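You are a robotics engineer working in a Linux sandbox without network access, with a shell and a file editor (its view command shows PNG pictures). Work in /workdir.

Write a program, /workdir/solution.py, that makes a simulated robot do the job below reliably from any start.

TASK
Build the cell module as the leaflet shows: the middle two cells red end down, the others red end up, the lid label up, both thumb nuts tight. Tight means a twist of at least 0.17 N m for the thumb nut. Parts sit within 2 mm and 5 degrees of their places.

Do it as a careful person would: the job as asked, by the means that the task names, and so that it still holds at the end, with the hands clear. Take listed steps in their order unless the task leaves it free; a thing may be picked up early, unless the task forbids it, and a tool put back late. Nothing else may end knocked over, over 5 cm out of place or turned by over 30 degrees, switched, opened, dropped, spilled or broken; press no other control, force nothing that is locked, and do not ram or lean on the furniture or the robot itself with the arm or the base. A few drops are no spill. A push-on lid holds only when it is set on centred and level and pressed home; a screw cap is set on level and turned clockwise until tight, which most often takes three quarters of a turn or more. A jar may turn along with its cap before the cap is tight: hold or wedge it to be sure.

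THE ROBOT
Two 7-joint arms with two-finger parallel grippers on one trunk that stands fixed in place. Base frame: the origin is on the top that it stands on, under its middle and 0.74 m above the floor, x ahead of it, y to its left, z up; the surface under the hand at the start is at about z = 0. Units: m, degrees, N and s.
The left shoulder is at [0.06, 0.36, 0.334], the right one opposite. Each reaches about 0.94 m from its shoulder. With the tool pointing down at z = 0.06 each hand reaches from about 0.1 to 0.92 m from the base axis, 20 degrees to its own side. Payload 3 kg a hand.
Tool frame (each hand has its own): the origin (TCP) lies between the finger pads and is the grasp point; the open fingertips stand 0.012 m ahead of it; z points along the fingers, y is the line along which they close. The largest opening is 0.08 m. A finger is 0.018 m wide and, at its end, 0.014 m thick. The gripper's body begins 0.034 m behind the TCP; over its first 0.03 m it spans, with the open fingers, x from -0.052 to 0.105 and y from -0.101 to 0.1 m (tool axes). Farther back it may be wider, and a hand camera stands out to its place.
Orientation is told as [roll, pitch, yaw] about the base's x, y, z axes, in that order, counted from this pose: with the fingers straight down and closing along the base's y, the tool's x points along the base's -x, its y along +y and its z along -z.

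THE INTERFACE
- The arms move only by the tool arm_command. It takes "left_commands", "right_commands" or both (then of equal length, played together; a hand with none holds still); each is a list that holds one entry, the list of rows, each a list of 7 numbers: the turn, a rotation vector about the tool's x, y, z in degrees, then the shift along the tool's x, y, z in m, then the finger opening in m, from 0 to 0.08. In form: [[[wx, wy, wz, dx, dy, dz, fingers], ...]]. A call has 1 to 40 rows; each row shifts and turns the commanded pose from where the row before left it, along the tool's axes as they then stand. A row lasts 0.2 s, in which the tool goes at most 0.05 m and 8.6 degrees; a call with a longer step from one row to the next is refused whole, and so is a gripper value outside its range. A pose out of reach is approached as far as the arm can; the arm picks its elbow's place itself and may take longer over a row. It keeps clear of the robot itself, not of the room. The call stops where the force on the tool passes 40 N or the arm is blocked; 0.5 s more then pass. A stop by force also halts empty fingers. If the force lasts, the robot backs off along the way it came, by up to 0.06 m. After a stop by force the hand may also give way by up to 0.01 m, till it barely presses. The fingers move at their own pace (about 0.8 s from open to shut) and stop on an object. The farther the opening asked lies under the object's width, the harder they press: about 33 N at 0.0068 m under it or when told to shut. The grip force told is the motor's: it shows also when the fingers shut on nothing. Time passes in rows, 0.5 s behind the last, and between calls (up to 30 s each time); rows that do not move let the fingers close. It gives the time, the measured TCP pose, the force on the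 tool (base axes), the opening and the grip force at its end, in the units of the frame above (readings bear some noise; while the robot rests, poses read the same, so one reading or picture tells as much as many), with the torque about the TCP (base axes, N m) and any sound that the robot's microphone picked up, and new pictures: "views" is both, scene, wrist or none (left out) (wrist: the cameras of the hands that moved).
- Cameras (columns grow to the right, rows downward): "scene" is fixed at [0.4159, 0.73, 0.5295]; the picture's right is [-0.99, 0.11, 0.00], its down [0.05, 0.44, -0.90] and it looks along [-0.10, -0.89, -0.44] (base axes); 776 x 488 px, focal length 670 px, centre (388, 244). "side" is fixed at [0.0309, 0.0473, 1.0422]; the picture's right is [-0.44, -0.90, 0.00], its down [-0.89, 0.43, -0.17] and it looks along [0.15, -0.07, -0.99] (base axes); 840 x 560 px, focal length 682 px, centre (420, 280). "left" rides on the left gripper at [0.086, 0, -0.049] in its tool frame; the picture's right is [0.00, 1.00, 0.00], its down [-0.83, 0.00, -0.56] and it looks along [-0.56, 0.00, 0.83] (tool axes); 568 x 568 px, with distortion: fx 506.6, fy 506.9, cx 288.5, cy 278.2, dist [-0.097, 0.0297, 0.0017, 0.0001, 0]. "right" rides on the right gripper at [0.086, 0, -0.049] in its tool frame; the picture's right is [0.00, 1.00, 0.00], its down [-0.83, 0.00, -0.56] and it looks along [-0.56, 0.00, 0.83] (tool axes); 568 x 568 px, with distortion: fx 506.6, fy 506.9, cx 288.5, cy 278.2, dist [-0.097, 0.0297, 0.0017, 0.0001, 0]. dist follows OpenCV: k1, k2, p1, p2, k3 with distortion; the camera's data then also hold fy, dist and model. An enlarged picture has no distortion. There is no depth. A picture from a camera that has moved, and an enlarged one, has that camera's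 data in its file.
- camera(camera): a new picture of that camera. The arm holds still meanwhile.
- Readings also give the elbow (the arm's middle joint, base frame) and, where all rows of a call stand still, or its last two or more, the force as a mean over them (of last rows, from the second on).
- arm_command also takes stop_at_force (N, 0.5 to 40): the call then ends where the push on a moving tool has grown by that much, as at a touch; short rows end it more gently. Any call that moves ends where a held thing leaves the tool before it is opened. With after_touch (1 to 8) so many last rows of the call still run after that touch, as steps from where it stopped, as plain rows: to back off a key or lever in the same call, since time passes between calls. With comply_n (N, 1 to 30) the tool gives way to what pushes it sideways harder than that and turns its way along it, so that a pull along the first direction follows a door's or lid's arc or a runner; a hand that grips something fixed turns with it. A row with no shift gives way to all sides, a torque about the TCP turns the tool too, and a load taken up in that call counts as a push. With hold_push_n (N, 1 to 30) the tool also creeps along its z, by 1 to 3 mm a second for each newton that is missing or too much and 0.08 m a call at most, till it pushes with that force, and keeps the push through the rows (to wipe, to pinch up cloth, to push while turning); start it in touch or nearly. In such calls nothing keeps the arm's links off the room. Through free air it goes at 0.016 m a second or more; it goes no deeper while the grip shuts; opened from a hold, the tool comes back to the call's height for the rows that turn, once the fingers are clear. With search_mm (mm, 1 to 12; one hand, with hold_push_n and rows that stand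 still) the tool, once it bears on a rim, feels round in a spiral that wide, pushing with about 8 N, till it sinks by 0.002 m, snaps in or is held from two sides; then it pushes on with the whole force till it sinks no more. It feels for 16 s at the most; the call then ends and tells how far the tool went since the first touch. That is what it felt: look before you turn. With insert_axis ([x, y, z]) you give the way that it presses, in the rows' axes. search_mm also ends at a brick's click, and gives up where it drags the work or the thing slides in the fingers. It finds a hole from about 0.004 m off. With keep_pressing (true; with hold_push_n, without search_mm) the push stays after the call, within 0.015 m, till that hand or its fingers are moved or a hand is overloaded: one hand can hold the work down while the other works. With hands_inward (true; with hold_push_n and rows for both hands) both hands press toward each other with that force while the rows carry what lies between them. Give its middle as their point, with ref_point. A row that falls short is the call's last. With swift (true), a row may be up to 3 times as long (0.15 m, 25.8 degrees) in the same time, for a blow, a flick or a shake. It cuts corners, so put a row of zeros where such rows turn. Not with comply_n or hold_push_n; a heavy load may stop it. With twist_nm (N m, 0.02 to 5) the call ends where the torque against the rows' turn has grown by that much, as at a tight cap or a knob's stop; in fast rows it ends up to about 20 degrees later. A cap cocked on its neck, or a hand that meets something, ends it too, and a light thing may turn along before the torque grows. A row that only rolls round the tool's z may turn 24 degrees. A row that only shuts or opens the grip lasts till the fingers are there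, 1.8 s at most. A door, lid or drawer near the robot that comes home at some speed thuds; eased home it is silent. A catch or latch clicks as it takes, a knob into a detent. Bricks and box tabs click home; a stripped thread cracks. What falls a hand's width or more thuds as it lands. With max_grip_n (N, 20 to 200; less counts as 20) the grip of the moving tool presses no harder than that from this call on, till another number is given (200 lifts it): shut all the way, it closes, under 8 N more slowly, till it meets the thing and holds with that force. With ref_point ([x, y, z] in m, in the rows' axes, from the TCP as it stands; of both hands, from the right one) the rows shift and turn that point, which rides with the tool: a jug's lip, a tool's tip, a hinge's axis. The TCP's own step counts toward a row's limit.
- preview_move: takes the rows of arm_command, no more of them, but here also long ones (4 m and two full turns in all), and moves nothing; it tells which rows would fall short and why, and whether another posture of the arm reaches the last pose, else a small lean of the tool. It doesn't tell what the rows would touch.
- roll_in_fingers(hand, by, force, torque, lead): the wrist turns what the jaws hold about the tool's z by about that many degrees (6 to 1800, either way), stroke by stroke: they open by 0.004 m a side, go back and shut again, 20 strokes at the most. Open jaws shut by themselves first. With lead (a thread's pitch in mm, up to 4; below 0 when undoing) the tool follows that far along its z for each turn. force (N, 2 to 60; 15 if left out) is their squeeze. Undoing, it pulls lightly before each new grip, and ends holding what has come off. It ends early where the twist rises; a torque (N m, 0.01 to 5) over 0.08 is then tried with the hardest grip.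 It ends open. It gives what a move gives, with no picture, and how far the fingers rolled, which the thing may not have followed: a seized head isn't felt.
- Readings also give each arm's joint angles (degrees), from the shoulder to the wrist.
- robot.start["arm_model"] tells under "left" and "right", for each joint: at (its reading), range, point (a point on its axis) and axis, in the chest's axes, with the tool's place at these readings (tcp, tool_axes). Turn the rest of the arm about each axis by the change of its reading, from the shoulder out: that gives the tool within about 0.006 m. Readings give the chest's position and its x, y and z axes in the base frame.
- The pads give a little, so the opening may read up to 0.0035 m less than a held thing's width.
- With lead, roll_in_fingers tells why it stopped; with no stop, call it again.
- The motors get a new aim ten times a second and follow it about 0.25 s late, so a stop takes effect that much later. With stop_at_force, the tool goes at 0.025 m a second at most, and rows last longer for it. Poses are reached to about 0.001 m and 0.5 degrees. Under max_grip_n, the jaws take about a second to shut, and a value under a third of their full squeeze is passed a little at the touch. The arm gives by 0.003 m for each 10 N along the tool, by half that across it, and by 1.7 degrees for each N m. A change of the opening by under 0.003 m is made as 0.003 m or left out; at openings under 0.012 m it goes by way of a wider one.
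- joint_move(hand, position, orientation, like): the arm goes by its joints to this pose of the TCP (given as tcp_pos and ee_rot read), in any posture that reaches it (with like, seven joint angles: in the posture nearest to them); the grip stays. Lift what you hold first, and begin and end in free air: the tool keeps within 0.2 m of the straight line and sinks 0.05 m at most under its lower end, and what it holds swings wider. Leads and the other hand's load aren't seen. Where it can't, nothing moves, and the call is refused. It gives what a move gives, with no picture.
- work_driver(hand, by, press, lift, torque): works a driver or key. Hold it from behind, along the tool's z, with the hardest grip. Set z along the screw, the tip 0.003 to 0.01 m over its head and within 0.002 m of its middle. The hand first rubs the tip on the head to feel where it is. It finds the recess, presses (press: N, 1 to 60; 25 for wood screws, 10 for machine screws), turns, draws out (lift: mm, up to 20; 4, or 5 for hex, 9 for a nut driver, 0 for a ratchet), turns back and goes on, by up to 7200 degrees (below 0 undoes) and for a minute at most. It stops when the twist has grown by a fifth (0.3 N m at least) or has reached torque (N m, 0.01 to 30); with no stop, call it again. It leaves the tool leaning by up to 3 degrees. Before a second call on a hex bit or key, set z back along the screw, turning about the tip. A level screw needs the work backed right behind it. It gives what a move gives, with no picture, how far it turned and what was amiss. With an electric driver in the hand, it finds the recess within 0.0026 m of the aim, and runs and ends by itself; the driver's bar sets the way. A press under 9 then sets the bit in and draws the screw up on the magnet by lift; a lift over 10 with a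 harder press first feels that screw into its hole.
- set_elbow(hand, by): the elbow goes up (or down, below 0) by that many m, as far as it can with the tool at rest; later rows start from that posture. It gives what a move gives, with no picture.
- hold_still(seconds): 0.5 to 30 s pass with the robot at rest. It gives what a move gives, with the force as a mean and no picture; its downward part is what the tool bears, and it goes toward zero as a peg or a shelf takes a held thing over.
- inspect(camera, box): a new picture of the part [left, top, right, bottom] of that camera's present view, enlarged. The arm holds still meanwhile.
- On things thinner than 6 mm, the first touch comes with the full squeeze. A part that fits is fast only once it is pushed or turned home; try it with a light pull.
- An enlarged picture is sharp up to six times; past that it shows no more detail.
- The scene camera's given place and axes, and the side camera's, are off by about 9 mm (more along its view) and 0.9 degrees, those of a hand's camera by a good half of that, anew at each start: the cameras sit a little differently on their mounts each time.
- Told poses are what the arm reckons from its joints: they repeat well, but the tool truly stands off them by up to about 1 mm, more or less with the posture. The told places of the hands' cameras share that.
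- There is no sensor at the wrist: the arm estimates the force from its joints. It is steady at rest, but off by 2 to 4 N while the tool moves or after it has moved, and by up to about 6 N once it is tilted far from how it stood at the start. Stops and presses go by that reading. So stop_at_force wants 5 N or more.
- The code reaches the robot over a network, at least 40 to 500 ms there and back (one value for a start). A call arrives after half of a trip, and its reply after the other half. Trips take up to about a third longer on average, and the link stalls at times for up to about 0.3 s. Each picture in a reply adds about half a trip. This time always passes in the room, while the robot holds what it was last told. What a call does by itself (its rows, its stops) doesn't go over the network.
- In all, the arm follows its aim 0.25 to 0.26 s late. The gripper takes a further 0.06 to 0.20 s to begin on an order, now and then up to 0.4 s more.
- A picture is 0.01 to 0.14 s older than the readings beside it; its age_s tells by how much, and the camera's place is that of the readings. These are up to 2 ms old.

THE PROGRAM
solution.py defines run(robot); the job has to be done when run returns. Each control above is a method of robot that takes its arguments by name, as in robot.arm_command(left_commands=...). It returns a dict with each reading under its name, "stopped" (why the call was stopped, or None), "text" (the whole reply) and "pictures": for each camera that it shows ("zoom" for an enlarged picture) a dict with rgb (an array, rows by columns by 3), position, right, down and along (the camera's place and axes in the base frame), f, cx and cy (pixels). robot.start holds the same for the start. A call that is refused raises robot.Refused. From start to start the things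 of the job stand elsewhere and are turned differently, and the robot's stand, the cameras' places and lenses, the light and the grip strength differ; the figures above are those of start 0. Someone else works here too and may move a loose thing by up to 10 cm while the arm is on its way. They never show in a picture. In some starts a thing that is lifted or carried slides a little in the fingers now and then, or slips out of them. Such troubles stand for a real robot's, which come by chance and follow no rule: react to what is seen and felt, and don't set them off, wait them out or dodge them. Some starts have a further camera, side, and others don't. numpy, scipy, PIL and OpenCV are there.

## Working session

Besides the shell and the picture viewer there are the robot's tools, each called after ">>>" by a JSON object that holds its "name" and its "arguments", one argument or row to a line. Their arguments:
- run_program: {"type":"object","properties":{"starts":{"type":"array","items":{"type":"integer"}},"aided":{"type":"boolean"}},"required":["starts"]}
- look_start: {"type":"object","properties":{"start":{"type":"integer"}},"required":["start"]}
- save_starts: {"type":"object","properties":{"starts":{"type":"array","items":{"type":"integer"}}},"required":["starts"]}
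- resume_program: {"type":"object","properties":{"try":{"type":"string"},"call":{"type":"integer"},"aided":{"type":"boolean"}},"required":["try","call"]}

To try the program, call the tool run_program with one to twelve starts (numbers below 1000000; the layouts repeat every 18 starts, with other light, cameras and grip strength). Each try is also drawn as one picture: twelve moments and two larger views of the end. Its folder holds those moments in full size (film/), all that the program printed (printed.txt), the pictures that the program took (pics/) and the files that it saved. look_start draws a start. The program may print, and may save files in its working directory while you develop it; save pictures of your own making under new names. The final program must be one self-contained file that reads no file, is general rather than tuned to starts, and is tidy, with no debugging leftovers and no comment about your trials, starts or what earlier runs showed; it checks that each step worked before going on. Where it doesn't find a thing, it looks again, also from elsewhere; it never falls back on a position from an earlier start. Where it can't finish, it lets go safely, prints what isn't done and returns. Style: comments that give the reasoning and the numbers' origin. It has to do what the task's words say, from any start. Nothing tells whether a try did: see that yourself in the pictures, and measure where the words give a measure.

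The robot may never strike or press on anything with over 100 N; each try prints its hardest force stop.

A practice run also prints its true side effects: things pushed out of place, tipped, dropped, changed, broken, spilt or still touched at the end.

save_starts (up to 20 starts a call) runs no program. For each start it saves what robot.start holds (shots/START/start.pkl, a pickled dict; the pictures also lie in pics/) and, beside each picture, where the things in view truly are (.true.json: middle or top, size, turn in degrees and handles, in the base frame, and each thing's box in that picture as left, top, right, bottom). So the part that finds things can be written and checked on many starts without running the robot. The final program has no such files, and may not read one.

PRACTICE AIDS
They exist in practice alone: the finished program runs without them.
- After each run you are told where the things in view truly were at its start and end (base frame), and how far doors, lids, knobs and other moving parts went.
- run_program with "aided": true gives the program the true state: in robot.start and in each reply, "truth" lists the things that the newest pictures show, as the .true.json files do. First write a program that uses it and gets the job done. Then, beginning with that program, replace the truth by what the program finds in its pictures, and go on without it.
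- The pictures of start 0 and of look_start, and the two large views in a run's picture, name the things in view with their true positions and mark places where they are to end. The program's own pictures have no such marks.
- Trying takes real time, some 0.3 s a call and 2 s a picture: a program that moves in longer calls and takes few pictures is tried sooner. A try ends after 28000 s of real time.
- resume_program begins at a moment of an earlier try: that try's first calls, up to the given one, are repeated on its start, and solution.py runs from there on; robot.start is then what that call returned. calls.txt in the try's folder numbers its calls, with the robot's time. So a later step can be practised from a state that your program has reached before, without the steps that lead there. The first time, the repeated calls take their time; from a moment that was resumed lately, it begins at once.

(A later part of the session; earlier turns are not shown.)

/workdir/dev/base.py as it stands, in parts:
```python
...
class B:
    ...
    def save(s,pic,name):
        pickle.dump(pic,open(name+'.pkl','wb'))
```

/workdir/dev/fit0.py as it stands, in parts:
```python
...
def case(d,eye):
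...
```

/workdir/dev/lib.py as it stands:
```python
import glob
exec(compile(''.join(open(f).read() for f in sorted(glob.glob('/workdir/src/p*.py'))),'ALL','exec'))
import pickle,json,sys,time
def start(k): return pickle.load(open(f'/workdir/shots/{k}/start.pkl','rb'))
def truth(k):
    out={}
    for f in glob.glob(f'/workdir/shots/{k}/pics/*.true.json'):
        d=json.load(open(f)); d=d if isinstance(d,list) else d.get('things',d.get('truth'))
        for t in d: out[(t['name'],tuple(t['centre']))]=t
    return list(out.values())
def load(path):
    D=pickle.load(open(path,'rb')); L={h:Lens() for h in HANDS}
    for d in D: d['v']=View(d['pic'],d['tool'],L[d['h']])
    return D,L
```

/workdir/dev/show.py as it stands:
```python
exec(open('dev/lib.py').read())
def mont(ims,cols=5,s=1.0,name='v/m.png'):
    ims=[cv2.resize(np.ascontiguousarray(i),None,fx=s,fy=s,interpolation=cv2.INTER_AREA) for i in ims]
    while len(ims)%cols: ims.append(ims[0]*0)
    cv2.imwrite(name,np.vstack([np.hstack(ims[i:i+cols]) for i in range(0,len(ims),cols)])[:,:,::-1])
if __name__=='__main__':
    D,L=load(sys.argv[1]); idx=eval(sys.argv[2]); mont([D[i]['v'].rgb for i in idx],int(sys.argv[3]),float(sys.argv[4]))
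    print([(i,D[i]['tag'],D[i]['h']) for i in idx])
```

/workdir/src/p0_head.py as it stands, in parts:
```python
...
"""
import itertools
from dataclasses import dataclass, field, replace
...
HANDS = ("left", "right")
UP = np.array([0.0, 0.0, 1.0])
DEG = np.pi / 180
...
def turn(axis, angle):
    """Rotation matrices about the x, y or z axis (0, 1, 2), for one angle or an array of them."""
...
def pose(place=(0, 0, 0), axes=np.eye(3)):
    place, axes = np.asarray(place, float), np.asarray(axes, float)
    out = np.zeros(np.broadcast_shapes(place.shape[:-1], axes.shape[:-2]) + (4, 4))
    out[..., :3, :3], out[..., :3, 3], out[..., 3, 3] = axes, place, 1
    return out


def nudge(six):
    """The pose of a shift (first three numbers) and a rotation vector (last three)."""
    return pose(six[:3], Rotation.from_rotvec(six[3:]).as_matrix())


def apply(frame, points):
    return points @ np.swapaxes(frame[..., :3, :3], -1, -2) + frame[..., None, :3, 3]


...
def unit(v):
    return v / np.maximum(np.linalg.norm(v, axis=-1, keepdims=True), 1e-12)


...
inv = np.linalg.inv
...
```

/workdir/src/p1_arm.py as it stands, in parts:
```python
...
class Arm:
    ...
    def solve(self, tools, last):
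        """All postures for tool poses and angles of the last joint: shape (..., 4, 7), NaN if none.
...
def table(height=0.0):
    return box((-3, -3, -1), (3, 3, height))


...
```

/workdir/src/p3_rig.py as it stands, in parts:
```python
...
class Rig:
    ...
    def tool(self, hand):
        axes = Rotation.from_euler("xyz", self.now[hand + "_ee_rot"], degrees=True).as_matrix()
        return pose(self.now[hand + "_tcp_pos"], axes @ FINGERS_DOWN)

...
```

```bash
cd /workdir && python3 - <<'E'
exec(open('/workdir/dev/lib.py').read())
for k in range(18):
    T=truth(k); l=[t for t in T if t['name']=='leaflet'][0]
    F=pose(list(l['centre'][:2])+[0],turn(2,(l['yaw']+90)*DEG))@pose((-.0965,0,0))
    out=[]
    for t in T:
        if t is l: continue
        p=(inv(F)@[*t['centre'],1])[:3]
        d=np.hypot(min(p[0],0),max(abs(p[1])-.21,0))
        if d<.13: out.append('%s %d/%d'%(t['name'].split()[-1],p[0]*1000,p[1]*1000))
    print(k,out)
E
```

```text
0 ['nut -116/-223', 'nut -111/-78']
1 ['nut -110/63', 'nut -69/-17']
2 ['cell -126/208', 'cell -126/160', 'lid -118/-260', 'nut -125/-35', 'nut -100/-133']
3 ['cell -52/203', 'nut -62/99']
4 ['cell -107/205', 'cell -114/155', 'lid -89/-132', 'nut -41/-30']
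5 ['cell -111/189', 'cell -115/139', 'cell -46/-107', 'lid -94/-225', 'nut -91/4']
6 ['cell -91/141', 'lid -126/-31', 'nut -102/215', 'nut -34/70']
7 ['cell -92/283', 'cell -112/164', 'nut -108/98']
8 ['cell -45/84', 'nut -114/-71']
9 ['lid -84/-209', 'nut -91/-68']
10 ['lid -96/-241', 'nut -104/77', 'nut -73/-93']
11 ['cell -69/91', 'nut -67/-182']
12 ['cell -39/134', 'nut -52/46']
13 ['cell -53/147', 'nut -78/64', 'nut -60/-62']
14 ['cell -124/111', 'cell -125/61', 'cell -73/-45', 'nut -96/-132', 'nut -72/-202']
15 ['cell -129/171', 'cell -43/-9', 'nut -126/13', 'nut -101/-160']
16 ['cell -46/-15', 'lid -121/-164']
17 ['case -82/-128', 'nut -126/4']
```

```bash
cd /workdir && sed -n '/^def run/,$p' runs/007_start3/solution.py | cut -c1-230 | head -70; tail -25 runs/007_start3/printed.txt | cut -c1-200
```

```text
def run(robot):
    b=B2(robot); h='left'
    st={}
    def rel(r):
        t=r.get('truth') or []
        n=[x for x in t if x['name']=='thumb nut' and x['centre'][2]>.05]; c=[x for x in t if x['name']=='cell case']
        if n and c:
            st['case']=c[0]['yaw']; st['nz']=n[0]['centre'][2]
            return 'nut %s %s case %s %s rel %s'%(n[0]['centre'],n[0]['yaw'],c[0]['centre'][:2],c[0]['yaw'],(n[0]['yaw']-c[0]['yaw'])%360)
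        return ''
    def cmd(rows,tag,q=False,**k):
        l=b.last=robot.arm_command(left_commands=[rows],**k)
        s=rel(l) if 'views' in k else ''
        if not q or l['stopped']:
            print(tag,'z',l['left_tcp_pos'][2],'yaw',l['left_ee_rot'][2],'F',l['left_ft_force'],'Tz',l['left_torque'][2],'o',l['left_opening'],l['left_grip_force'],s,[x for x in l['text'].split('\n') if not x.startswith(('left','r
        if l['stopped'] and 'blocked' in l['stopped']: raise SystemError
    Z=lambda o:[0,0,0,0,0,0,o]
    print(rel(robot.camera(camera='side')))
    cmd([[0,0,22.5,0,0,0.001/16,0.0]]*6,'turn',views='wrist')
    for k in range(6):
        cmd([Z(.032)]+[[0,0,-22.5,0,0,0,.032]]*12,'back',q=True)
        cmd([Z(0)]+[[0,0,22.5,0,0,0.001/16,0.0]]*12,'turn',max_grip_n=20,views='wrist')
    c0=st['case']
    done=False
    for k in range(3):
        cmd([Z(.032)]+[[0,0,-22.5,0,0,0,.032]]*12,'back',q=True)
        cmd([Z(0)],'shut',max_grip_n=20)
        for j in range(12):
            cmd([[0,0,11.25,0,0,0.001/32,0.0]]*2+[Z(0)]*3,'turn',views='wrist')
            if abs((st['case']-c0+180)%360-180)>8: done=True;break
        if done:break
    cmd([Z(.032)]+[[0,0,-22.5,0,0,0,.032]]*3,'back',q=True)
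    cmd([Z(0)]*3,'shut',max_grip_n=200)
    for k in range(7):
        cmd([[0,0,0,0,0,0.001,0]]+[Z(0)]*3,'press')
    for k in range(16):
        cmd([[0,0,2,0,0,0,0]]*2+[Z(0)]*3,'twist',views='wrist')
    cmd([[0,0,0,0,0,-0.003,0]]*2+[Z(0)]*3,'relieve',views='wrist')
    cmd([Z(.032)]*3,'open',views='wrist')
press z 0.1047 yaw 22.9 F [0.9, 0.2, 3.0] Tz -0.19 o 0.0239 42.6  
press z 0.1047 yaw 22.8 F [-0.6, 1.3, 7.0] Tz -0.19 o 0.0239 43.4  
press z 0.1046 yaw 22.8 F [0.9, 1.3, 9.7] Tz -0.21 o 0.0239 42.7  
press z 0.1046 yaw 22.8 F [0.3, 2.0, 12.8] Tz -0.21 o 0.0239 43.2  
press z 0.1046 yaw 22.8 F [-0.4, 2.9, 16.4] Tz -0.22 o 0.0239 43.2  
press z 0.1045 yaw 22.8 F [-1.1, 3.6, 19.7] Tz -0.22 o 0.0239 42.9  
press z 0.1045 yaw 22.8 F [-0.9, 3.2, 19.4] Tz -0.24 o 0.0239 43.2  
twist z 0.1035 yaw 19.0 F [-1.4, 2.8, 19.7] Tz -0.13 o 0.0236 43.1 nut [0.288, -0.006, 0.1] 56.0 case [0.275, -0.054] -105.0 rel 161.0 
twist z 0.1035 yaw 15.3 F [0.5, 2.6, 15.8] Tz 0.03 o 0.0236 43.5 nut [0.288, -0.006, 0.1] 53.0 case [0.275, -0.054] -105.0 rel 158.0 
twist z 0.1034 yaw 11.3 F [-0.9, 2.0, 16.6] Tz 0.03 o 0.0236 43.2 nut [0.288, -0.007, 0.1] 49.0 case [0.275, -0.054] -106.0 rel 155.0 
twist z 0.1032 yaw 7.4 F [-0.3, 2.5, 17.2] Tz 0.21 o 0.0236 43.2 nut [0.288, -0.007, 0.1] 45.0 case [0.275, -0.054] -106.0 rel 151.0 
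twist z 0.1031 yaw 3.2 F [-1.4, 2.6, 17.5] Tz 0.07 o 0.0236 43.4 nut [0.288, -0.007, 0.1] 42.0 case [0.275, -0.054] -106.0 rel 148.0 
twist z 0.1023 yaw -0.9 F [-1.1, 2.6, 14.6] Tz 0.05 o 0.0236 42.9 nut [0.288, -0.007, 0.1] 40.0 case [0.275, -0.054] -106.0 rel 146.0 
twist z 0.1018 yaw -4.8 F [0.4, 1.8, 11.8] Tz 0.03 o 0.0236 42.7 nut [0.289, -0.007, 0.1] 39.0 case [0.275, -0.054] -106.0 rel 145.0 
twist z 0.1013 yaw -8.9 F [1.6, 0.4, 10.2] Tz 0.12 o 0.0236 43.2 nut [0.289, -0.007, 0.1] 39.0 case [0.275, -0.054] -106.0 rel 145.0 
twist z 0.1013 yaw -12.6 F [1.6, 1.4, 10.7] Tz 0.04 o 0.0236 43.0 nut [0.289, -0.007, 0.1] 39.0 case [0.275, -0.054] -106.0 rel 145.0 
twist z 0.1013 yaw -16.5 F [0.3, 1.5, 10.2] Tz 0.22 o 0.0236 42.7 nut [0.289, -0.007, 0.1] 39.0 case [0.275, -0.054] -106.0 rel 145.0 
twist z 0.1013 yaw -20.9 F [-0.8, -0.5, 10.6] Tz 0.1 o 0.0236 43.0 nut [0.288, -0.007, 0.1] 36.0 case [0.272, -0.054] -109.0 rel 145.0 
twist z 0.1013 yaw -24.5 F [0.3, 0.9, 10.7] Tz 0.32 o 0.0239 43.0 nut [0.288, -0.007, 0.1] 35.0 case [0.272, -0.053] -110.0 rel 145.0 
twist z 0.1013 yaw -28.3 F [-0.4, 1.8, 11.6] Tz 0.31 o 0.0239 42.9 nut [0.288, -0.007, 0.1] 35.0 case [0.271, -0.053] -110.0 rel 145.0 
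twist z 0.1014 yaw -32.7 F [0.4, 0.3, 10.4] Tz 0.17 o 0.0239 43.7 nut [0.288, -0.007, 0.1] 35.0 case [0.271, -0.053] -110.0 rel 145.0 
twist z 0.1014 yaw -36.6 F [3.2, 0.4, 10.1] Tz 0.23 o 0.0239 43.0 nut [0.288, -0.008, 0.1] 35.0 case [0.271, -0.053] -110.0 rel 145.0 
twist z 0.1012 yaw -40.5 F [1.3, 0.6, 10.1] Tz 0.14 o 0.0239 43.3 nut [0.288, -0.008, 0.1] 35.0 case [0.271, -0.054] -110.0 rel 145.0 
relieve z 0.1039 yaw -41.3 F [-1.1, 0.8, -0.8] Tz -0.2 o 0.0239 42.8 nut [0.287, -0.007, 0.103] 35.0 case [0.271, -0.051] -110.0 rel 145.0 
open z 0.1038 yaw -41.2 F [-0.2, 0.2, -1.6] Tz -0.18 o 0.0319 0.0 nut [0.288, -0.005, 0.1] 35.0 case [0.271, -0.051] -110.0 rel 145.0 
```

```bash
cd /workdir && sed -n '/^def run/,$p' runs/006_start3/solution.py | cut -c1-200 | sed -n '14,40p'; head -12 runs/006_start3/printed.txt | cut -c1-200; echo ...; sed -n '/^def run/,$p' runs/004_start3/solution.py | cut -c1-200 | grep -n -i -A14 "nut" | tail -32
```

```text
    for k in range(9):
        cmd([Z(.032)]+[[0,0,-22.5,0,0,0,.032]]*12,'back')
        z=b.last['left_tcp_pos'][2]
        cmd([Z(0)],'shut',max_grip_n=20)
        cmd([[0,0,22.5,0,0,0.001/16,0.0]]*12,'turn',twist_nm=.1,views='wrist')
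        if b.last['stopped']: break
    for k in range(3): b.still(h)
    cmd([Z(.032)]+[[0,0,-22.5,0,0,0,.032]]*2,'back')
    b.still(h)
    cmd([Z(0)],'shut',max_grip_n=200)
    cmd([Z(0)]*8,'press',hold_push_n=25,views='wrist')
    for k in range(10):
        cmd([[0,0,2.5,0,0,0,0]]*2+[Z(0)]*2,'twist',hold_push_n=25,keep_pressing=True,views='wrist')
    cmd([Z(.032)]*3,'open',views='wrist')
[-48.0, -18.9, 112.3, 148.7, 37.7, 29.3, -13.3]
     nut [0.285, -0.005, 0.106] 55.0 0 case [0.285, -0.054, 0.051] -90.0 rel 145.0
(turn,[0.2861,-0.0056,0.113],[-0.3,0.2,-179.4],F,[-0.5,2.6,-1.2],T,[0.14,-0.14,-0.06],o,0.0239,20.5,t,255.4,[])
     nut [0.287, -0.006, 0.106] -80.0 0 case [0.286, -0.054, 0.051] -92.0 rel 12.0
(back,[0.2855,-0.0067,0.1126],[-0.3,-0.2,90.9],F,[0.6,2.0,-0.6],T,[-0.22,-0.14,-0.16],o,0.0319,0.0,t,259.3,[])
(shut,[0.2861,-0.0065,0.1127],[-0.2,-0.2,90.4],F,[1.4,2.0,-0.9],T,[-0.25,-0.1,-0.16],o,0.0242,21.3,t,261.0,[])
(turn,[0.2861,-0.006,0.1123],[0.0,-0.2,36.2],F,[0.0,2.6,0.1],T,[0.07,-0.12,-0.05],o,0.0239,20.9,t,262.7,[stopped in row 4 (left hand): the torque grew by the amount asked; the commanded pose is now th
     nut [0.287, -0.005, 0.106] -134.0 0 case [0.286, -0.054, 0.051] -91.0 rel 317.0
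(still,[0.2861,-0.006,0.1123],[0.0,-0.2,36.2],F,[-0.4,1.9,0.0],T,[0.06,-0.13,-0.06],o,0.0239,21.2,t,264.2,[])
(still,[0.2861,-0.006,0.1123],[0.0,-0.2,36.2],F,[-0.2,1.8,0.1],T,[0.05,-0.11,-0.07],o,0.0239,21.3,t,265.6,[])
(still,[0.2861,-0.0061,0.1123],[0.0,-0.2,36.2],F,[-0.3,1.9,0.1],T,[0.07,-0.12,-0.06],o,0.0239,21.8,t,267.0,[])
(back,[0.2862,-0.0065,0.112],[-0.1,0.0,81.5],F,[0.7,1.0,0.0],T,[-0.07,0.02,-0.18],o,0.0319,0.0,t,268.7,[])
...
46:            b.tell('nut'); b.tell('case')
47-        b.open[h]=.04
48-        b.go(h,P+[0,0,.16],views='wrist')
```

```bash
cd /workdir && rm -f v/m.png; python3 dev/show.py runs/009_start10/data.pkl "[10,11,14,15,16,17,18,19,20,21,22,23]" 4 0.85
```

```text
[(10, 'case', 'left'), (11, 'case', 'left'), (14, 'battery cell', 'left'), (15, 'battery cell', 'left'), (16, 'battery cell', 'left'), (17, 'battery cell', 'left'), (18, 'battery cell', 'left'), (19, 'battery cell', 'left'), (20, 'contact plate', 'left'), (21, 'module lid', 'left'), (22, 'thumb nut', 'left'), (23, 'thumb nut', 'left')]
```

View /workdir/v/m.png

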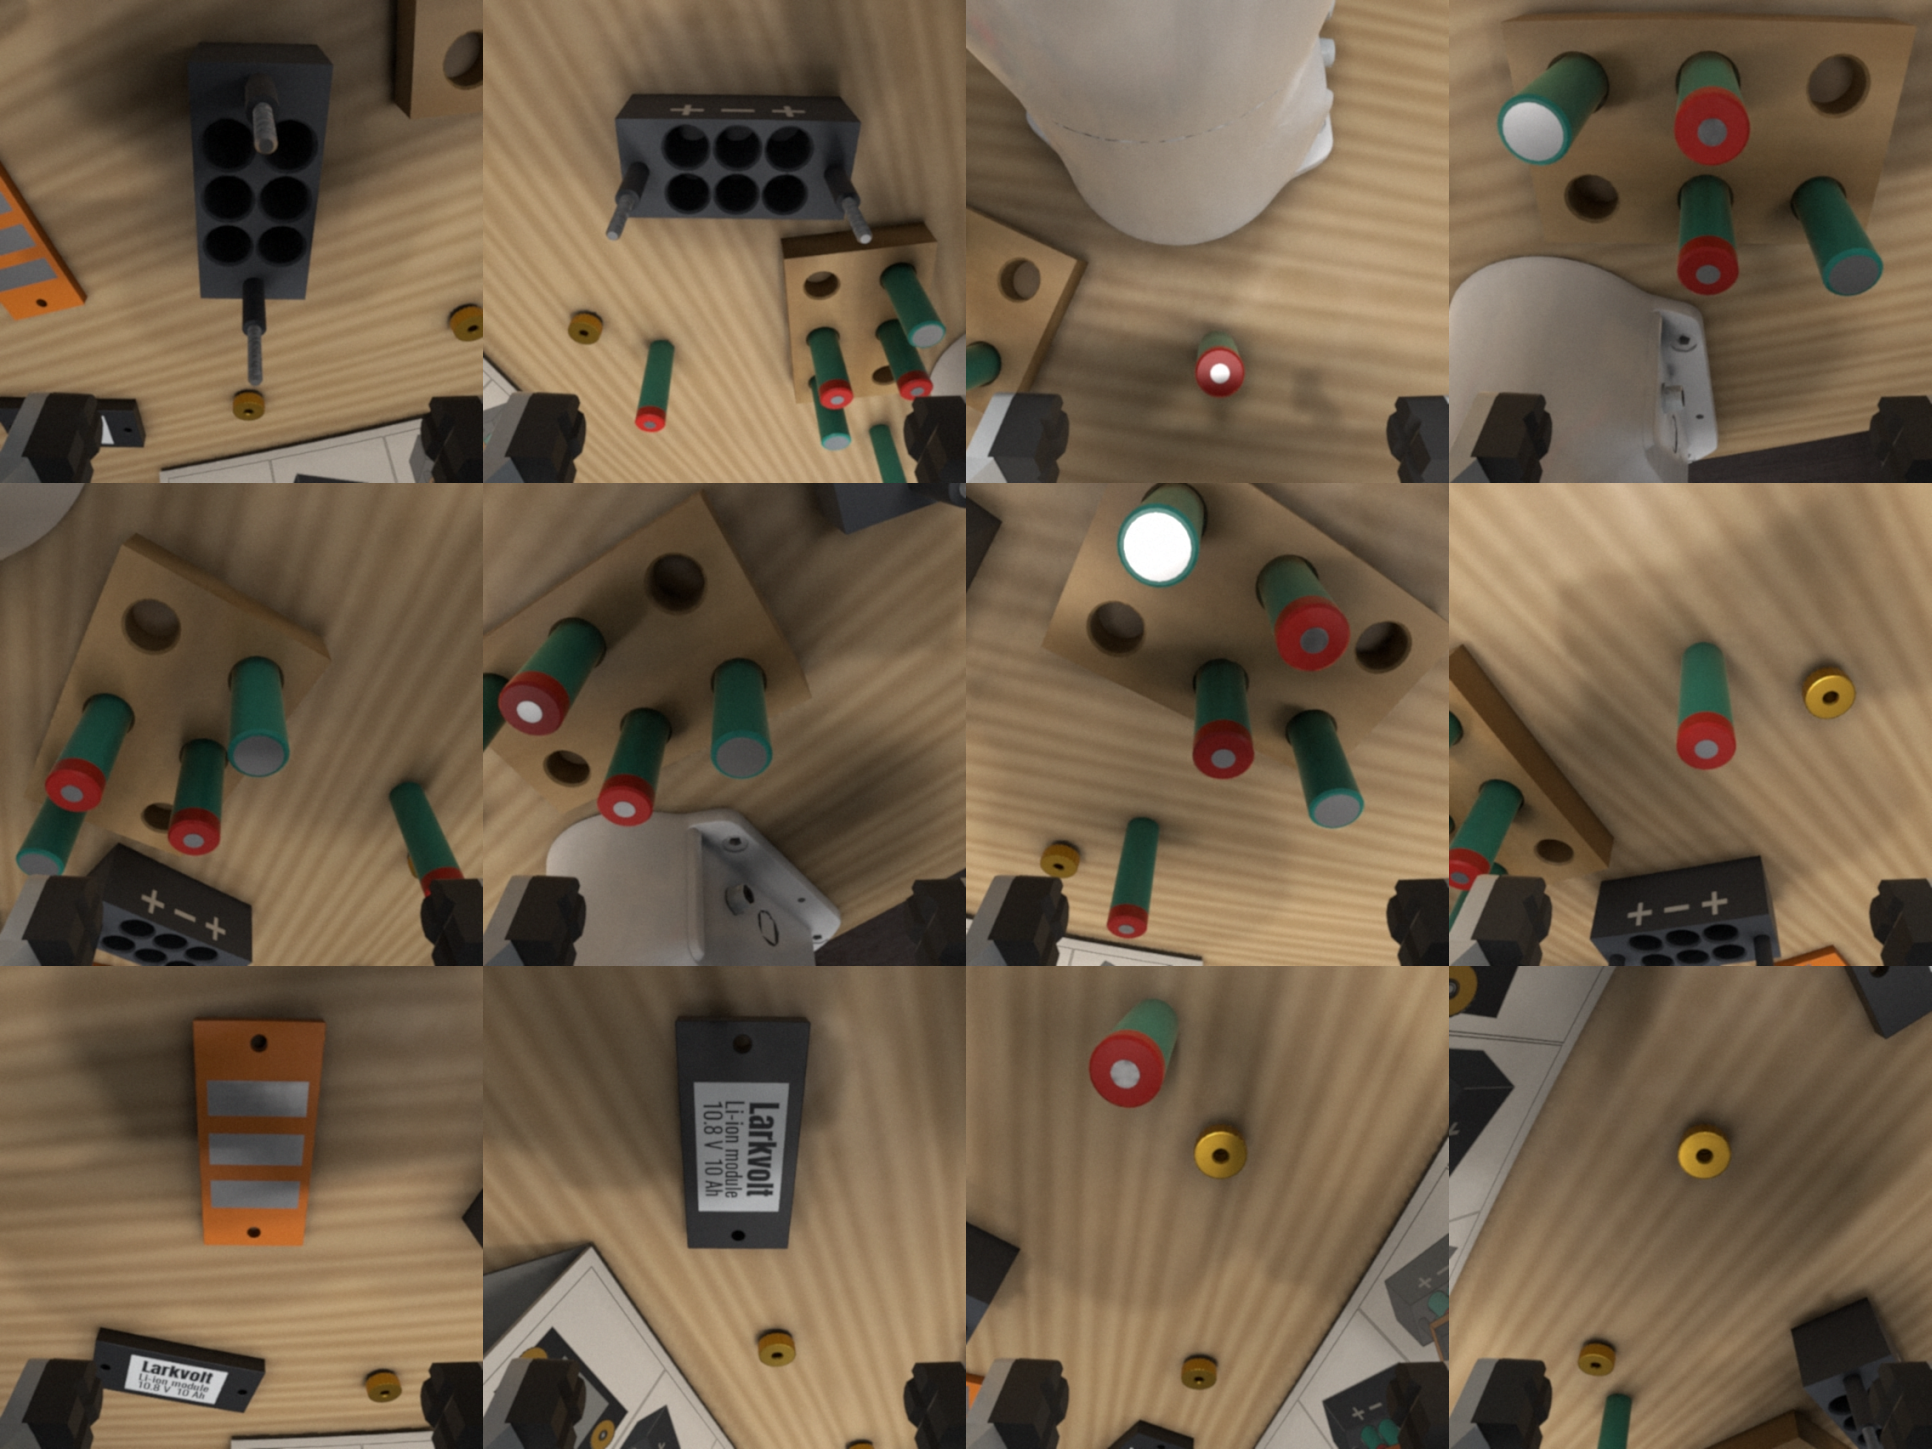

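```bash
cd /workdir && git init -q . 2>/dev/null; mv src/p3_rig.py src/p5_rig.py; mv src/p2_vision.py src/p3_vision.py
cat > src/p2_parts.py <<'E'


# ---------------------------------------------------------------- the parts' shapes

WOOD, GREEN, RED, ORANGE, BRASS, DARK, PALE, ANY = range(8)
MM = 0.001
FLIP = turn(0, np.pi)


class Kind:
    """A part's shape in its own frame. The builders take mm, as measured in calibrated close-ups.

    bodies: boxes and upright cylinders, as centre, half sizes, whether round, and colour.
    edges: points on its edges, as place, tangent, outward way, and how squarely that must face the eye.
    rods: upright cylinders whose outlines make further edges, as x, y, radius, low and high.
    """

    def __init__(self, name, colour=ANY):
        self.name, self.colour = name, colour
        self.bodies, self.edges, self.rods = np.zeros((0, 8)), np.zeros((0, 11)), []

    def body(self, x, y, length, width, low, high, colour, is_round=False):
        sizes = np.array([x, y, (low + high) / 2, length / 2, width / 2, (high - low) / 2]) * MM
        self.bodies = np.vstack([self.bodies, [*sizes, is_round, colour]])

    def barrel(self, x, y, radius, low, high, colour):
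        self.body(x, y, 2 * radius, 2 * radius, low, high, colour, True)

    def line(self, a, b):
        a, b = np.array([a, b], float) * MM
        count = int(np.linalg.norm(b - a) / 0.005) + 2
        points = np.linspace(a, b, 2 * count + 1)[1::2]
        self.edges = np.vstack([self.edges, np.c_[points, np.tile([*unit(b - a), 0, 0, 0, -1, 1], (count, 1))]])

    def rectangle(self, x, length, width, *heights):
        corners = np.array([(1, 1), (-1, 1), (-1, -1), (1, -1)]) * (length / 2, width / 2) + (x, 0)
        for a, b in zip(corners, np.roll(corners, 1, 0)):
            for z in heights:
                self.line((*a, z), (*b, z))
            if np.ptp(heights) > 20:
                self.line((*a, min(heights)), (*a, max(heights)))

    def ring(self, x, y, radius, z, facing=(-1, 1)):
        count = 12 if radius < 6 else 24
        axes = turn(2, np.arange(count) * 2 * np.pi / count)
        points = ((x, y, z) + radius * axes[..., 0]) * MM
        self.edges = np.vstack([self.edges, np.c_[points, axes[..., 1], axes[..., 0], np.tile(facing, (count, 1))]])

    def rod(self, x, y, radius, low, high):
        self.rods.append(np.array([x, y, radius, low, high]) * MM)

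    def corners(self):
        low, high = (self.bodies[:, :3] - self.bodies[:, 3:6]).min(0), (self.bodies[:, :3] + self.bodies[:, 3:6]).max(0)
        return np.array(list(itertools.product(*zip(low, high))))

    def carrying(self, other, seat):
        """This shape with another one on it. Only its own edges count, since the other has some play."""
        both = copy.copy(self)
        both.bodies = np.vstack([self.bodies, np.c_[apply(seat, other.bodies[:, :3]), other.bodies[:, 3:]]])
        return both


POST_X = (-49, 49)
POCKETS = [(x, y) for x in (0, -25, 25) for y in (-12.5, 12.5)]      # the middle two come first
HOLES = [(x, y) for x in (-50, 0, 50) for y in (-25, 25)]            # of the block that cells come in


def make_case():
    kind = Kind("case", DARK)
    kind.body(0, 0, 116, 54, 0, 43.5, DARK)
    kind.rectangle(0, 116, 54, 0, 43.5)
    for x, y in POCKETS:
        # Of a pocket's bevelled mouth, the outer edge shows on the near side and the inner on the far.
        kind.ring(x, y, 11.55, 43.5, (0.3, 1))
        kind.ring(x, y, 10.7, 42.5, (-1, -0.2))
    for x in POST_X:
        kind.barrel(x, 0, 5.4, 43.5, 73.5, DARK)
        kind.barrel(x, 0, 3, 73.5, 102.5, ANY)
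        kind.rod(x, 0, 5.4, 46, 72)
        kind.rod(x, 0, 3, 79, 100)
        kind.ring(x, 0, 2, 102.5)
    return kind


def make_slab(name, colour, height, marks):
    kind = Kind(name, colour)
    kind.body(0, 0, 116, 54, 0, height, colour)
    kind.rectangle(0, 116, 54, 0, height)
    for x in POST_X:
        kind.ring(x, 0, 3.5, height)
    for x, length, width in marks:
        kind.body(x, 0, length, width, height - 1, height + 0.1, PALE)
        kind.rectangle(x, length, width, height)
    return kind


def make_cell():
    """Its origin is its middle and z points to the red end."""
    kind = Kind("cell", GREEN)
    kind.barrel(0, 0, 10.5, -33.8, 27, GREEN)
    kind.barrel(0, 0, 10.5, 27, 33.8, RED)
    kind.barrel(0, 0, 4, 33, 35, ANY)
    kind.barrel(0, 0, 8.5, -35, -33, PALE)
    kind.rod(0, 0, 10.5, -31, 31)
    kind.ring(0, 0, 4, 35)
    kind.ring(0, 0, 8.5, -35)
    kind.ring(0, 0, 10.5, 27, (0.2, 1))
    for z in (-33.5, 33.5):
        kind.ring(0, 0, 10.5, z, (-1, 0))
    return kind


def make_nut():
    kind = Kind("nut", BRASS)
    kind.barrel(0, 0, 12.25, 0, 13, BRASS)
    kind.barrel(0, 0, 3.3, -0.1, 13.1, ANY)
    kind.ring(0, 0, 3.3, 13)
    kind.ring(0, 0, 12.25, 12.5, (-1, 0.05))
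    kind.ring(0, 0, 12.25, 0.5, (0.2, 1))
    return kind


def make_block():
    kind = Kind("block")
    kind.body(0, 0, 150, 96, 0, 24, ANY)
    kind.rectangle(0, 150, 96, 0, 24)
    for x, y in HOLES:
        kind.ring(x, y, 12.5, 24)
    return kind


def make_fingers(opening):
    kind = Kind("fingers")
    for side in (-1, 1):
        kind.body(0, side * (opening / MM / 2 + 15), 20, 30, -34, 12.5, ANY)
    return kind


CASE, CELL, NUT, BLOCK = make_case(), make_cell(), make_nut(), make_block()
PLATE = make_slab("plate", ORANGE, 8, [(x, 16, 44) for x in (-25, 0, 25)])
LID = make_slab("lid", DARK, 12, [(0, 66, 40)])


@dataclass(eq=False)
class Thing:
    kind: Kind
    frame: np.ndarray
    error: float = 1.0       # how far off its place may be

    @property
    def place(self):
        return self.frame[:3, 3]

    def at(self, frame):
        return Thing(self.kind, frame)

    def cast(self, eye, rays, grow=0.0):
        """How far each ray goes till it meets this thing (inf if it never does), and the colour there."""
        bodies, axes = self.kind.bodies, self.frame[:3, :3]
        start = (eye - self.place) @ axes - bodies[:, None, :3]
        ways, half = rays @ axes + 1e-9, bodies[:, None, 3:6] + grow
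        a, b = (-half - start) / ways, (half - start) / ways
        near, far = np.minimum(a, b).max(-1), np.maximum(a, b).min(-1)
        level = (ways[:, :2] ** 2).sum(-1)
        middle = -(start[..., :2] * ways[:, :2]).sum(-1) / level
        span = np.sqrt(np.maximum(0, middle ** 2 - ((start[..., :2] ** 2).sum(-1) - half[..., 0] ** 2) / level))
        span = np.where(bodies[:, 6:7] > 0, span, np.inf)
        near, far = np.maximum(near, middle - span), np.minimum(far, middle + span)
        near[(near >= far) | (far < 0)] = np.inf
        return near.min(0), bodies[near.argmin(0), 7].astype(int)

    def outline(self, eye):
        """Points on the edges that face the eye, and their tangents, in the thing's own frame."""
        eye, edges = (eye - self.place) @ self.frame[:3, :3], self.kind.edges
        facing = (unit(eye - edges[:, :3]) * edges[:, 6:9]).sum(1)
        out = [edges[(facing >= edges[:, 9]) & (facing <= edges[:, 10]), :6]]
        for x, y, radius, low, high in self.kind.rods:
            way = eye[:2] - (x, y)
            if np.hypot(*way) > 2.5 * radius:
                for side in (-1, 1):
                    angle = np.arctan2(way[1], way[0]) + side * np.arccos(radius / np.hypot(*way))
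                    foot = (x + radius * np.cos(angle), y + radius * np.sin(angle))
                    out.append([(*foot, z, *UP) for z in np.arange(low, high + 1e-6, 0.003)])
        out = np.vstack(out)
        return out[:, :3], out[:, 3:]
E
sed -i 's/^import itertools/import copy\nimport itertools/' src/p0_head.py
cat > src/p3_vision.py <<'E'


# ---------------------------------------------------------------- pictures

# Where a hand's camera should sit in the tool frame; the true mount is fitted as a correction to it.
MOUNT = pose((0.086, 0, -0.0488), Rotation.from_euler("xyz", [-34.2, 0, 90], degrees=True).as_matrix())
MOUNT_SPREAD = np.array([0.005] * 3 + [0.7 * DEG] * 3)


class Lens:
    """What is learnt about one hand's camera: its mount and the colour that it gives the table."""

    def __init__(self, picture):
        self.fix, self.wood = np.zeros(6), None
        self.matrix = np.array([[picture["f"], 0, picture["cx"]], [0, picture["fy"], picture["cy"]], [0, 0, 1]])
        self.dist = np.array(picture["dist"], float)
        self.size = np.array(picture["rgb"].shape[1::-1])
        pixels = np.stack(np.meshgrid(*map(np.arange, self.size)), -1).reshape(-1, 1, 2).astype(float)
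        flat = cv2.undistortPoints(pixels, self.matrix, self.dist).reshape(*self.size[::-1], 2)
        self.rays = unit(np.dstack([flat, np.ones(flat.shape[:2])]))


class View:
    def __init__(self, picture, tool, opening, lens):
        self.lens, self.rgb = lens, picture["rgb"]
        # The picture's axes are told more finely than the tool's.
        axes = Rotation.from_matrix(np.stack([picture[k] for k in ("right", "down", "along")], 1)).as_matrix()
        self.tool = pose(tool[:3, 3], axes @ MOUNT[:3, :3].T)
        self.fingers = Thing(make_fingers(opening), self.tool)
        self.smooth = cv2.GaussianBlur(self.rgb.astype(np.float32), (0, 0), 0.8)
        self.aim()

    def aim(self):
        self.camera = self.tool @ MOUNT @ nudge(self.lens.fix)
        self.eye = self.camera[:3, 3]

    def project(self, points, camera=None):
        camera = self.camera if camera is None else camera
        seen = (points - camera[:3, 3]) @ camera[:3, :3]
        x, y = np.moveaxis(np.clip(seen[..., :2] / np.maximum(seen[..., 2:], 1e-3), -1, 1), -1, 0)
        k1, k2, p1, p2, k3 = self.lens.dist
        r = x * x + y * y
        gain = 1 + r * (k1 + r * (k2 + r * k3))
        bent = np.stack([x * gain + 2 * p1 * x * y + p2 * (r + 2 * x * x),
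                         y * gain + p1 * (r + 2 * y * y) + 2 * p2 * x * y], -1)
        return bent * np.diag(self.lens.matrix)[:2] + self.lens.matrix[:2, 2]

    def shows(self, pixels, border=0):
        return ((pixels >= border) & (pixels <= self.lens.size - 1 - border)).all(-1)

    def rays(self, pixels):
        u, v = np.moveaxis(np.clip(np.round(pixels).astype(int), 0, self.lens.size - 1), -1, 0)
        return self.lens.rays[v, u] @ self.camera[:3, :3].T

    def ground(self, pixels, height):
        """Where the rays through these pixels come down to a height."""
        rays = self.rays(pixels)
        return self.eye + rays * ((height - self.eye[2]) / np.minimum(rays[..., 2:], -0.05))

    def depth(self, rays, things, grow=0.0):
        """How far each ray goes till it meets a finger or one of the things."""
        out = np.full(len(rays), np.inf)
        for thing in [self.fingers, *things]:
            way, reach = thing.place - self.eye, np.linalg.norm(thing.kind.corners(), axis=1).max() + grow
            near = way @ way - (rays @ way) ** 2 < reach ** 2
            if near.any():
                out[near] = np.minimum(out[near], thing.cast(self.eye, rays[near], grow)[0])
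        return out

    def find_edges(self, thing, others, reach):
        """Looks within reach pixels across each visible edge of a thing for the sharpest change of colour.

        Gives the edge points in the thing's frame, their normals in the picture, the pixels found,
        and how many points were looked for.
        """
        own, tangents = thing.outline(self.eye)
        points = apply(thing.frame, own)
        pixels, ways = self.project(points), points - self.eye
        along = unit(self.project(apply(thing.frame, own + 1e-4 * tangents)) - pixels)
        # A bevel's inner edge lies up to 2.5 mm deep in its body, which has no bevels.
        front = np.minimum(thing.cast(self.eye, unit(ways))[0] + 0.0025, self.depth(unit(ways), others, 0.001) + 0.001)
        keep = self.shows(pixels, reach + 3) & (front > np.linalg.norm(ways, axis=1))
        own, pixels, along = own[keep], pixels[keep], along[keep]
        normals = along[:, ::-1] * (1, -1)
        # Two edges that run side by side within 3 pixels blur into one.
        gaps = pixels[:, None] - pixels
        twins = ((np.abs(along @ along.T) > 0.95) & (np.abs((gaps * normals).sum(-1)) < 3)
                 & (np.abs((gaps * along).sum(-1)) < 8) & (np.abs(own[:, None, 2] - own[:, 2]) > 0.004)
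                 & (np.abs(tangents[keep, 2]) < 0.5)).any(1)
        own, pixels, along, normals = own[~twins], pixels[~twins], along[~twins], normals[~twins]
        if not len(own):
            return own, normals, pixels, 0
        steps = np.arange(-reach - 1, reach + 1.01, 0.5)
        profile = 0
        for aside in (-1.5, 0, 1.5):
            at = ((pixels + aside * along)[:, None] + steps[:, None] * normals[:, None]).astype(np.float32)
            profile = profile + cv2.remap(self.smooth, at[..., 0], at[..., 1], cv2.INTER_LINEAR) / 3
        # The grain grows with the root of the brightness, so slopes are measured against that.
        slope = np.linalg.norm(profile[:, 2:] - profile[:, :-2], axis=2) / np.sqrt(profile[:, 1:-1].mean(2) + 10)
        best = (slope[:, 1:-1] * np.exp(-0.5 * (steps[2:-2] / reach) ** 2)).argmax(1)
        a, b, c = (slope[np.arange(len(best)), best + k] for k in range(3))
        found = (b >= a) & (b >= c) & (b > 0.5)
        offset = steps[best + 2] + 0.25 * (a - c) / np.minimum(a - 2 * b + c, -1e-6)
        return own[found], normals[found], (pixels + offset[:, None] * normals)[found], len(own)


def refine(views, thing, others, spread, axes=np.eye(3), reaches=(5, 3, 2), calibrate=False):
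    """Fits a thing's pose to its edges. Gives the thing so placed and the share of its edges that fit.

    spread tells how far it is likely to be off, as shifts along the axes and turns about them.
    With calibrate the mount of the views' camera is fitted as well.
    """
    lens = views[0].lens
    spread = np.r_[spread, MOUNT_SPREAD if calibrate else []]
    x = np.r_[np.zeros(6), lens.fix if calibrate else []]
    about = pose(thing.place, axes)

    def placed(x):
        return about @ nudge(x[:6]) @ inv(about) @ thing.frame

    def misses(x):
        frame, mount = placed(x), MOUNT @ nudge(x[6:] if calibrate else lens.fix)
        return np.concatenate([((view.project(apply(frame, own), view.tool @ mount) - pixels) * normals).sum(1)
                               for view, (own, normals, pixels, _) in zip(views, edges)])

    for reach in reaches:
        edges = [view.find_edges(thing.at(placed(x)), others, reach) for view in views]
        miss = misses(x)
        slopes = np.stack([(misses(x + step) - miss) / 1e-6 for step in 1e-6 * np.eye(len(x))], 1)
        change = np.zeros(len(x))
        for scale in (reach / 2, reach / 3, reach / 4, reach / 4):
            weights = 1 / (1 + ((miss + slopes @ change) / scale) ** 2)
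            normal = slopes.T * weights @ slopes + np.diag(spread ** -2.0)
            change = -np.linalg.solve(normal, slopes.T @ (weights * miss) + x / spread ** 2)
        x = x + change
        if calibrate:
            lens.fix = x[6:]
            for view in views:
                view.aim()
    support = (np.abs(misses(x)) < 1).sum() / max(10, sum(count for *_, count in edges))
    return thing.at(placed(x)), support
E
cat > dev/lib.py <<'E'
import glob
exec(compile(''.join(open(f).read() for f in sorted(glob.glob('/workdir/src/p*.py'))),'ALL','exec'))
import pickle,json,sys,time
np.set_printoptions(precision=3,suppress=True,linewidth=200)
def start(k): return pickle.load(open(f'/workdir/shots/{k}/start.pkl','rb'))
def truth(k):
    out={}
    for f in glob.glob(f'/workdir/shots/{k}/pics/*.true.json'):
        d=json.load(open(f)); d=d if isinstance(d,list) else d.get('things',d.get('truth'))
        for t in d: out[(t['name'],tuple(t['centre']))]=t
    return list(out.values())
def load(path):
    D=pickle.load(open(path,'rb')); L={}
    for d in D:
        if d['h'] not in L: L[d['h']]=Lens(d['pic'])
        d['v']=View(d['pic'],d['tool'],d['opening'],L[d['h']])
    return D,L
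KINDS={'cell case':CASE,'battery cell':CELL,'thumb nut':NUT,'contact plate':PLATE,'module lid':LID,'cell block':BLOCK}
def true_thing(t):
    k=KINDS[t['name']]; c=np.array(t['centre'],float); R=turn(2,t['yaw']*DEG)
    if k is CELL: return Thing(k,pose(c,R@turn(0,t['tilt']*DEG)))
    c[2]=t['foot_top_z'][0]
    return Thing(k,pose(c,R))
def true_things(T): return [true_thing(t) for t in T if t['name'] in KINDS]
def mont(ims,cols=5,s=1.0,name='/workdir/v/m.png'):
    ims=[cv2.resize(np.ascontiguousarray(i),None,fx=s,fy=s,interpolation=cv2.INTER_AREA) for i in ims]
    while len(ims)%cols: ims.append(ims[0]*0)
    cv2.imwrite(name,np.vstack([np.hstack(ims[i:i+cols]) for i in range(0,len(ims),cols)])[:,:,::-1])
def draw(v,things,im=None,s=1,col=(255,255,0)):
    im=cv2.resize((255*(v.rgb/255.)**.7).astype(np.uint8),None,fx=s,fy=s) if im is None else im
    for t in things:
        own,_=t.outline(v.eye); P=apply(t.frame,own); w=P-v.eye
        ok=np.minimum(t.cast(v.eye,unit(w))[0]+.0025,v.depth(unit(w),[o for o in things if o is not t])+.001)>np.linalg.norm(w,axis=1)
        for u in v.project(P[ok]): cv2.circle(im,tuple(np.round((u+.5)*s-.5).astype(int)),1 if s>1 else 0,col,-1)
    return im
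E
cat > dev/show.py <<'E'
exec(open('/workdir/dev/lib.py').read())
D,L=load(sys.argv[1]); idx=eval(sys.argv[2]); mont([D[i]['v'].rgb for i in idx],int(sys.argv[3]),float(sys.argv[4]))
print([(i,D[i]['tag'],D[i]['h']) for i in idx])
E
cat > dev/t_cal.py <<'E'
exec(open('/workdir/dev/lib.py').read())
FLAT=np.array([.01,.01,.0005,1e-4,1e-4,.1])
out={}
for k in (0,7,8,10,17):
    D,L=load(f'runs/009_start{k}/data.pkl'); TT=true_things(truth(k)); case=[t for t in TT if t.kind is CASE][0]; oth=[t for t in TT if t is not case]
    for h in HANDS:
        vs=[d['v'] for d in D if d['h']==h and d['tag']=='case']
        if len(vs)<2: print(k,h,len(vs)); continue
        t0=time.time(); c,s=refine(vs,case,oth,FLAT*[.2,.2,1,1,1,.2],reaches=(24,16,12,8,5,3,2,2),calibrate=True)
        print(k,h,len(vs),'sup %.2f'%s,(c.place-case.place)*1e3,L[h].fix[:3]*1e3,L[h].fix[3:]/DEG,'%.1fs'%(time.time()-t0))
        out[k,h]=L[h].fix
pickle.dump(out,open('dev/fix.pkl','wb'))
E
python3 dev/t_cal.py
```

```text
0 left 4 sup 0.63 [ 0.245 -0.113 -0.019] [ 0.618 -0.403 -6.236] [0.002 0.178 0.136] 0.2s
0 right 3 sup 0.77 [ 0.073 -0.285  0.064] [-2.234  0.402  6.322] [-0.169 -0.127 -0.319] 0.1s
7 left 4 sup 0.74 [-0.172 -1.156  0.051] [ 4.495 -1.573  0.941] [ 0.362  0.524 -0.248] 0.2s
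7 right 4 sup 0.75 [-0.798 -0.593 -0.061] [-4.751  1.816 -0.191] [ 0.136 -0.473 -0.216] 0.2s
8 left 4 sup 0.81 [0.598 0.143 0.091] [-0.71  -0.209 11.134] [-0.286  0.045 -0.039] 0.2s
8 right 4 sup 0.78 [0.99  0.093 0.088] [-1.41  -1.502 -1.344] [ 0.694  0.121 -0.131] 0.2s
10 left 4 sup 0.64 [-0.133 -0.37  -0.009] [-4.172 -4.053 -4.062] [ 0.587 -0.062 -0.14 ] 0.2s
10 right 4 sup 0.78 [ 0.204 -0.171  0.   ] [-5.874 -0.253 -2.651] [-0.006  0.406  0.348] 0.2s
17 left 0
17 right 4 sup 0.66 [-0.474  0.304  0.036] [-1.334  6.474  3.745] [-0.001  0.134  0.071] 0.2s
```

```bash
cd /workdir && cat > dev/t_col.py <<'E'
exec(open('/workdir/dev/lib.py').read())
FIX=pickle.load(open('dev/fix.pkl','rb')); S=[]; ims=[]
FLAT=np.array([.004,.004,.004,1e-4,1e-4,.05])
import collections; st=collections.defaultdict(list)
for k in (0,7,8,10,17):
    D,L=load(f'runs/009_start{k}/data.pkl')
    for h in HANDS:
        if (k,h) not in FIX: continue
        L[h].fix=FIX[k,h]; ds=[d for d in D if d['h']==h]
        allp=np.vstack([d['v'].smooth[::8,::8].reshape(-1,3) for d in ds if d['tag']=='pan']); 
        w=allp[(allp[:,0]>1.3*allp[:,2])&(allp[:,0]>60)]; wood=np.median(w,0); print(k,h,'wood',wood)
        for d in ds:
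            v=d['v']; v.aim(); TT=true_things(d['truth'])
            fit=[]
            for t in TT:
                oth=[o for o in TT if o is not t]
                f,s=refine([v],t,oth,FLAT); fit.append(f)
                dist=np.linalg.norm(t.place-v.eye)
                if dist<.26 and v.shows(v.project(t.place),90): st[t.kind.name+('' if t.kind is not CELL else 'up' if t.frame[2,2]>0 else 'dn')].append([*(f.place-t.place)*1e3,s])
            if k==10 and d['tag']!='pan' and len(ims)<8 and len(S)%1==0 and d is not ds[6] and d is not ds[7]: ims.append(draw(v,fit,s=1))
            px=np.stack(np.meshgrid(np.arange(0,568,3),np.arange(0,568,3)),-1).reshape(-1,2); r=v.rays(px)
            for t in TT:
                dep,c=t.cast(v.eye,r,-.0); d2,c2=t.cast(v.eye,r,-.0012)
                m=np.isfinite(dep)&np.isfinite(d2)&(dep<v.depth(r,[o for o in TT if o is not t],.002))
                g=m.reshape(190,190)*(c.reshape(190,190)+1); g=g.astype(np.uint8); e=(cv2.erode(g,np.ones((3,3)))==cv2.dilate(g,np.ones((3,3))))&(g>0); m=e.ravel()
                col=v.smooth[px[m,1],px[m,0]]; cc=c[m].copy()
                if t.kind is BLOCK: cc[:]=8
                i=np.random.permutation(len(col))[:150]
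                S.append(np.c_[cc[i],np.log((col[i]+4)/(wood+4))])
            if d['tag']!='pan':
                g=v.ground(px,0); m=~np.isfinite(v.depth(r,TT,.004))&(g[:,0]>.15)&(g[:,0]<.4)&(abs(g[:,1])<.22); col=v.smooth[px[m,1],px[m,0]]; i=np.random.permutation(len(col))[:300]
                S.append(np.c_[np.zeros(len(i)),np.log((col[i]+4)/(wood+4))])
for n,a in st.items(): a=np.array(a); print(n,len(a),'mean',a.mean(0),'sd',a.std(0),'max',abs(a[:,:3]).max(0),'minsup %.2f'%a[:,3].min())
S=np.vstack(S); np.save('dev/col.npy',S); mont(ims,4,.85,'v/a.png')
E
python3 dev/t_col.py; python3 -c "import matplotlib; print(matplotlib.__version__)"; cat > dev/t_plot.py <<'E'
import numpy as np,cv2
S=np.load('dev/col.npy'); c=S[:,0].astype(int); R,G,B=S[:,1:].T
C=[(110,170,210),(0,160,0),(0,0,255),(0,120,255),(0,220,220),(0,0,0),(255,120,120),(255,255,255),(140,0,140)]
def plot(x,y,xr,yr):
    im=np.full((800,900,3),255,np.uint8)
    for v in np.arange(-4,4,.25):
        u=int((v-xr[0])/(xr[1]-xr[0])*900); cv2.line(im,(u,0),(u,800),(225,)*3); cv2.putText(im,'%g'%v,(u,790),0,.4,(0,0,0))
        u=int(800-(v-yr[0])/(yr[1]-yr[0])*800); cv2.line(im,(0,u),(900,u),(225,)*3); cv2.putText(im,'%g'%v,(0,u),0,.4,(0,0,0))
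    for i in np.random.permutation(len(x)):
        if c[i]!=7: cv2.circle(im,(int((x[i]-xr[0])/(xr[1]-xr[0])*900),int(800-(y[i]-yr[0])/(yr[1]-yr[0])*800)),0,C[c[i]],-1)
    return im
cv2.imwrite('v/m.png',np.hstack([plot(R-G,B-G,(-2,2),(-1.6,1)),plot(B-R,(R+G)/2,(-2,2),(-3.5,1))]))
E
rm -f v/m.png; python3 dev/t_plot.py
```

```text
0 left wood [148.526 117.816  87.364]
0 right wood [124.832 101.424  74.83 ]
7 left wood [185.666 155.439 119.148]
7 right wood [170.969 136.964 101.011]
8 left wood [148.516 118.262  83.009]
8 right wood [121.567  99.229  71.629]
10 left wood [154.305 128.16   95.842]
10 right wood [127.57  109.123  83.211]
17 right wood [184.152 149.416 107.406]
case 36 mean [ 0.058 -0.22   0.016  0.741] sd [0.516 0.442 0.124 0.06 ] max [1.11  1.274 0.266] minsup 0.61
cellup 48 mean [ 0.089 -0.363 -0.071  0.635] sd [0.868 0.871 1.076 0.082] max [2.309 3.37  2.442] minsup 0.47
celldn 26 mean [ 0.01  -0.348  0.219  0.623] sd [1.036 1.027 1.089 0.107] max [2.328 4.485 2.764] minsup 0.48
block 17 mean [ 0.167 -0.349  0.011  0.64 ] sd [0.54  0.402 0.327 0.094] max [1.466 0.983 0.693] minsup 0.46
nut 15 mean [ 0.394 -0.005  0.178  0.514] sd [0.473 0.71  1.389 0.115] max [1.322 1.608 2.941] minsup 0.26
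plate 5 mean [ 0.265 -0.548 -0.27   0.765] sd [0.389 0.313 0.247 0.069] max [0.82  0.947 0.693] minsup 0.69
lid 5 mean [-0.086 -0.264 -0.444  0.713] sd [0.541 0.303 0.213 0.072] max [0.94  0.74  0.844] minsup 0.62Traceback (most recent call last):
  File "<string>", line 1, in <module>
    import matplotlib; print(matplotlib.__version__)
    ^^^^^^^^^^^^^^^^^
ModuleNotFoundError: No module named 'matplotlib'
```

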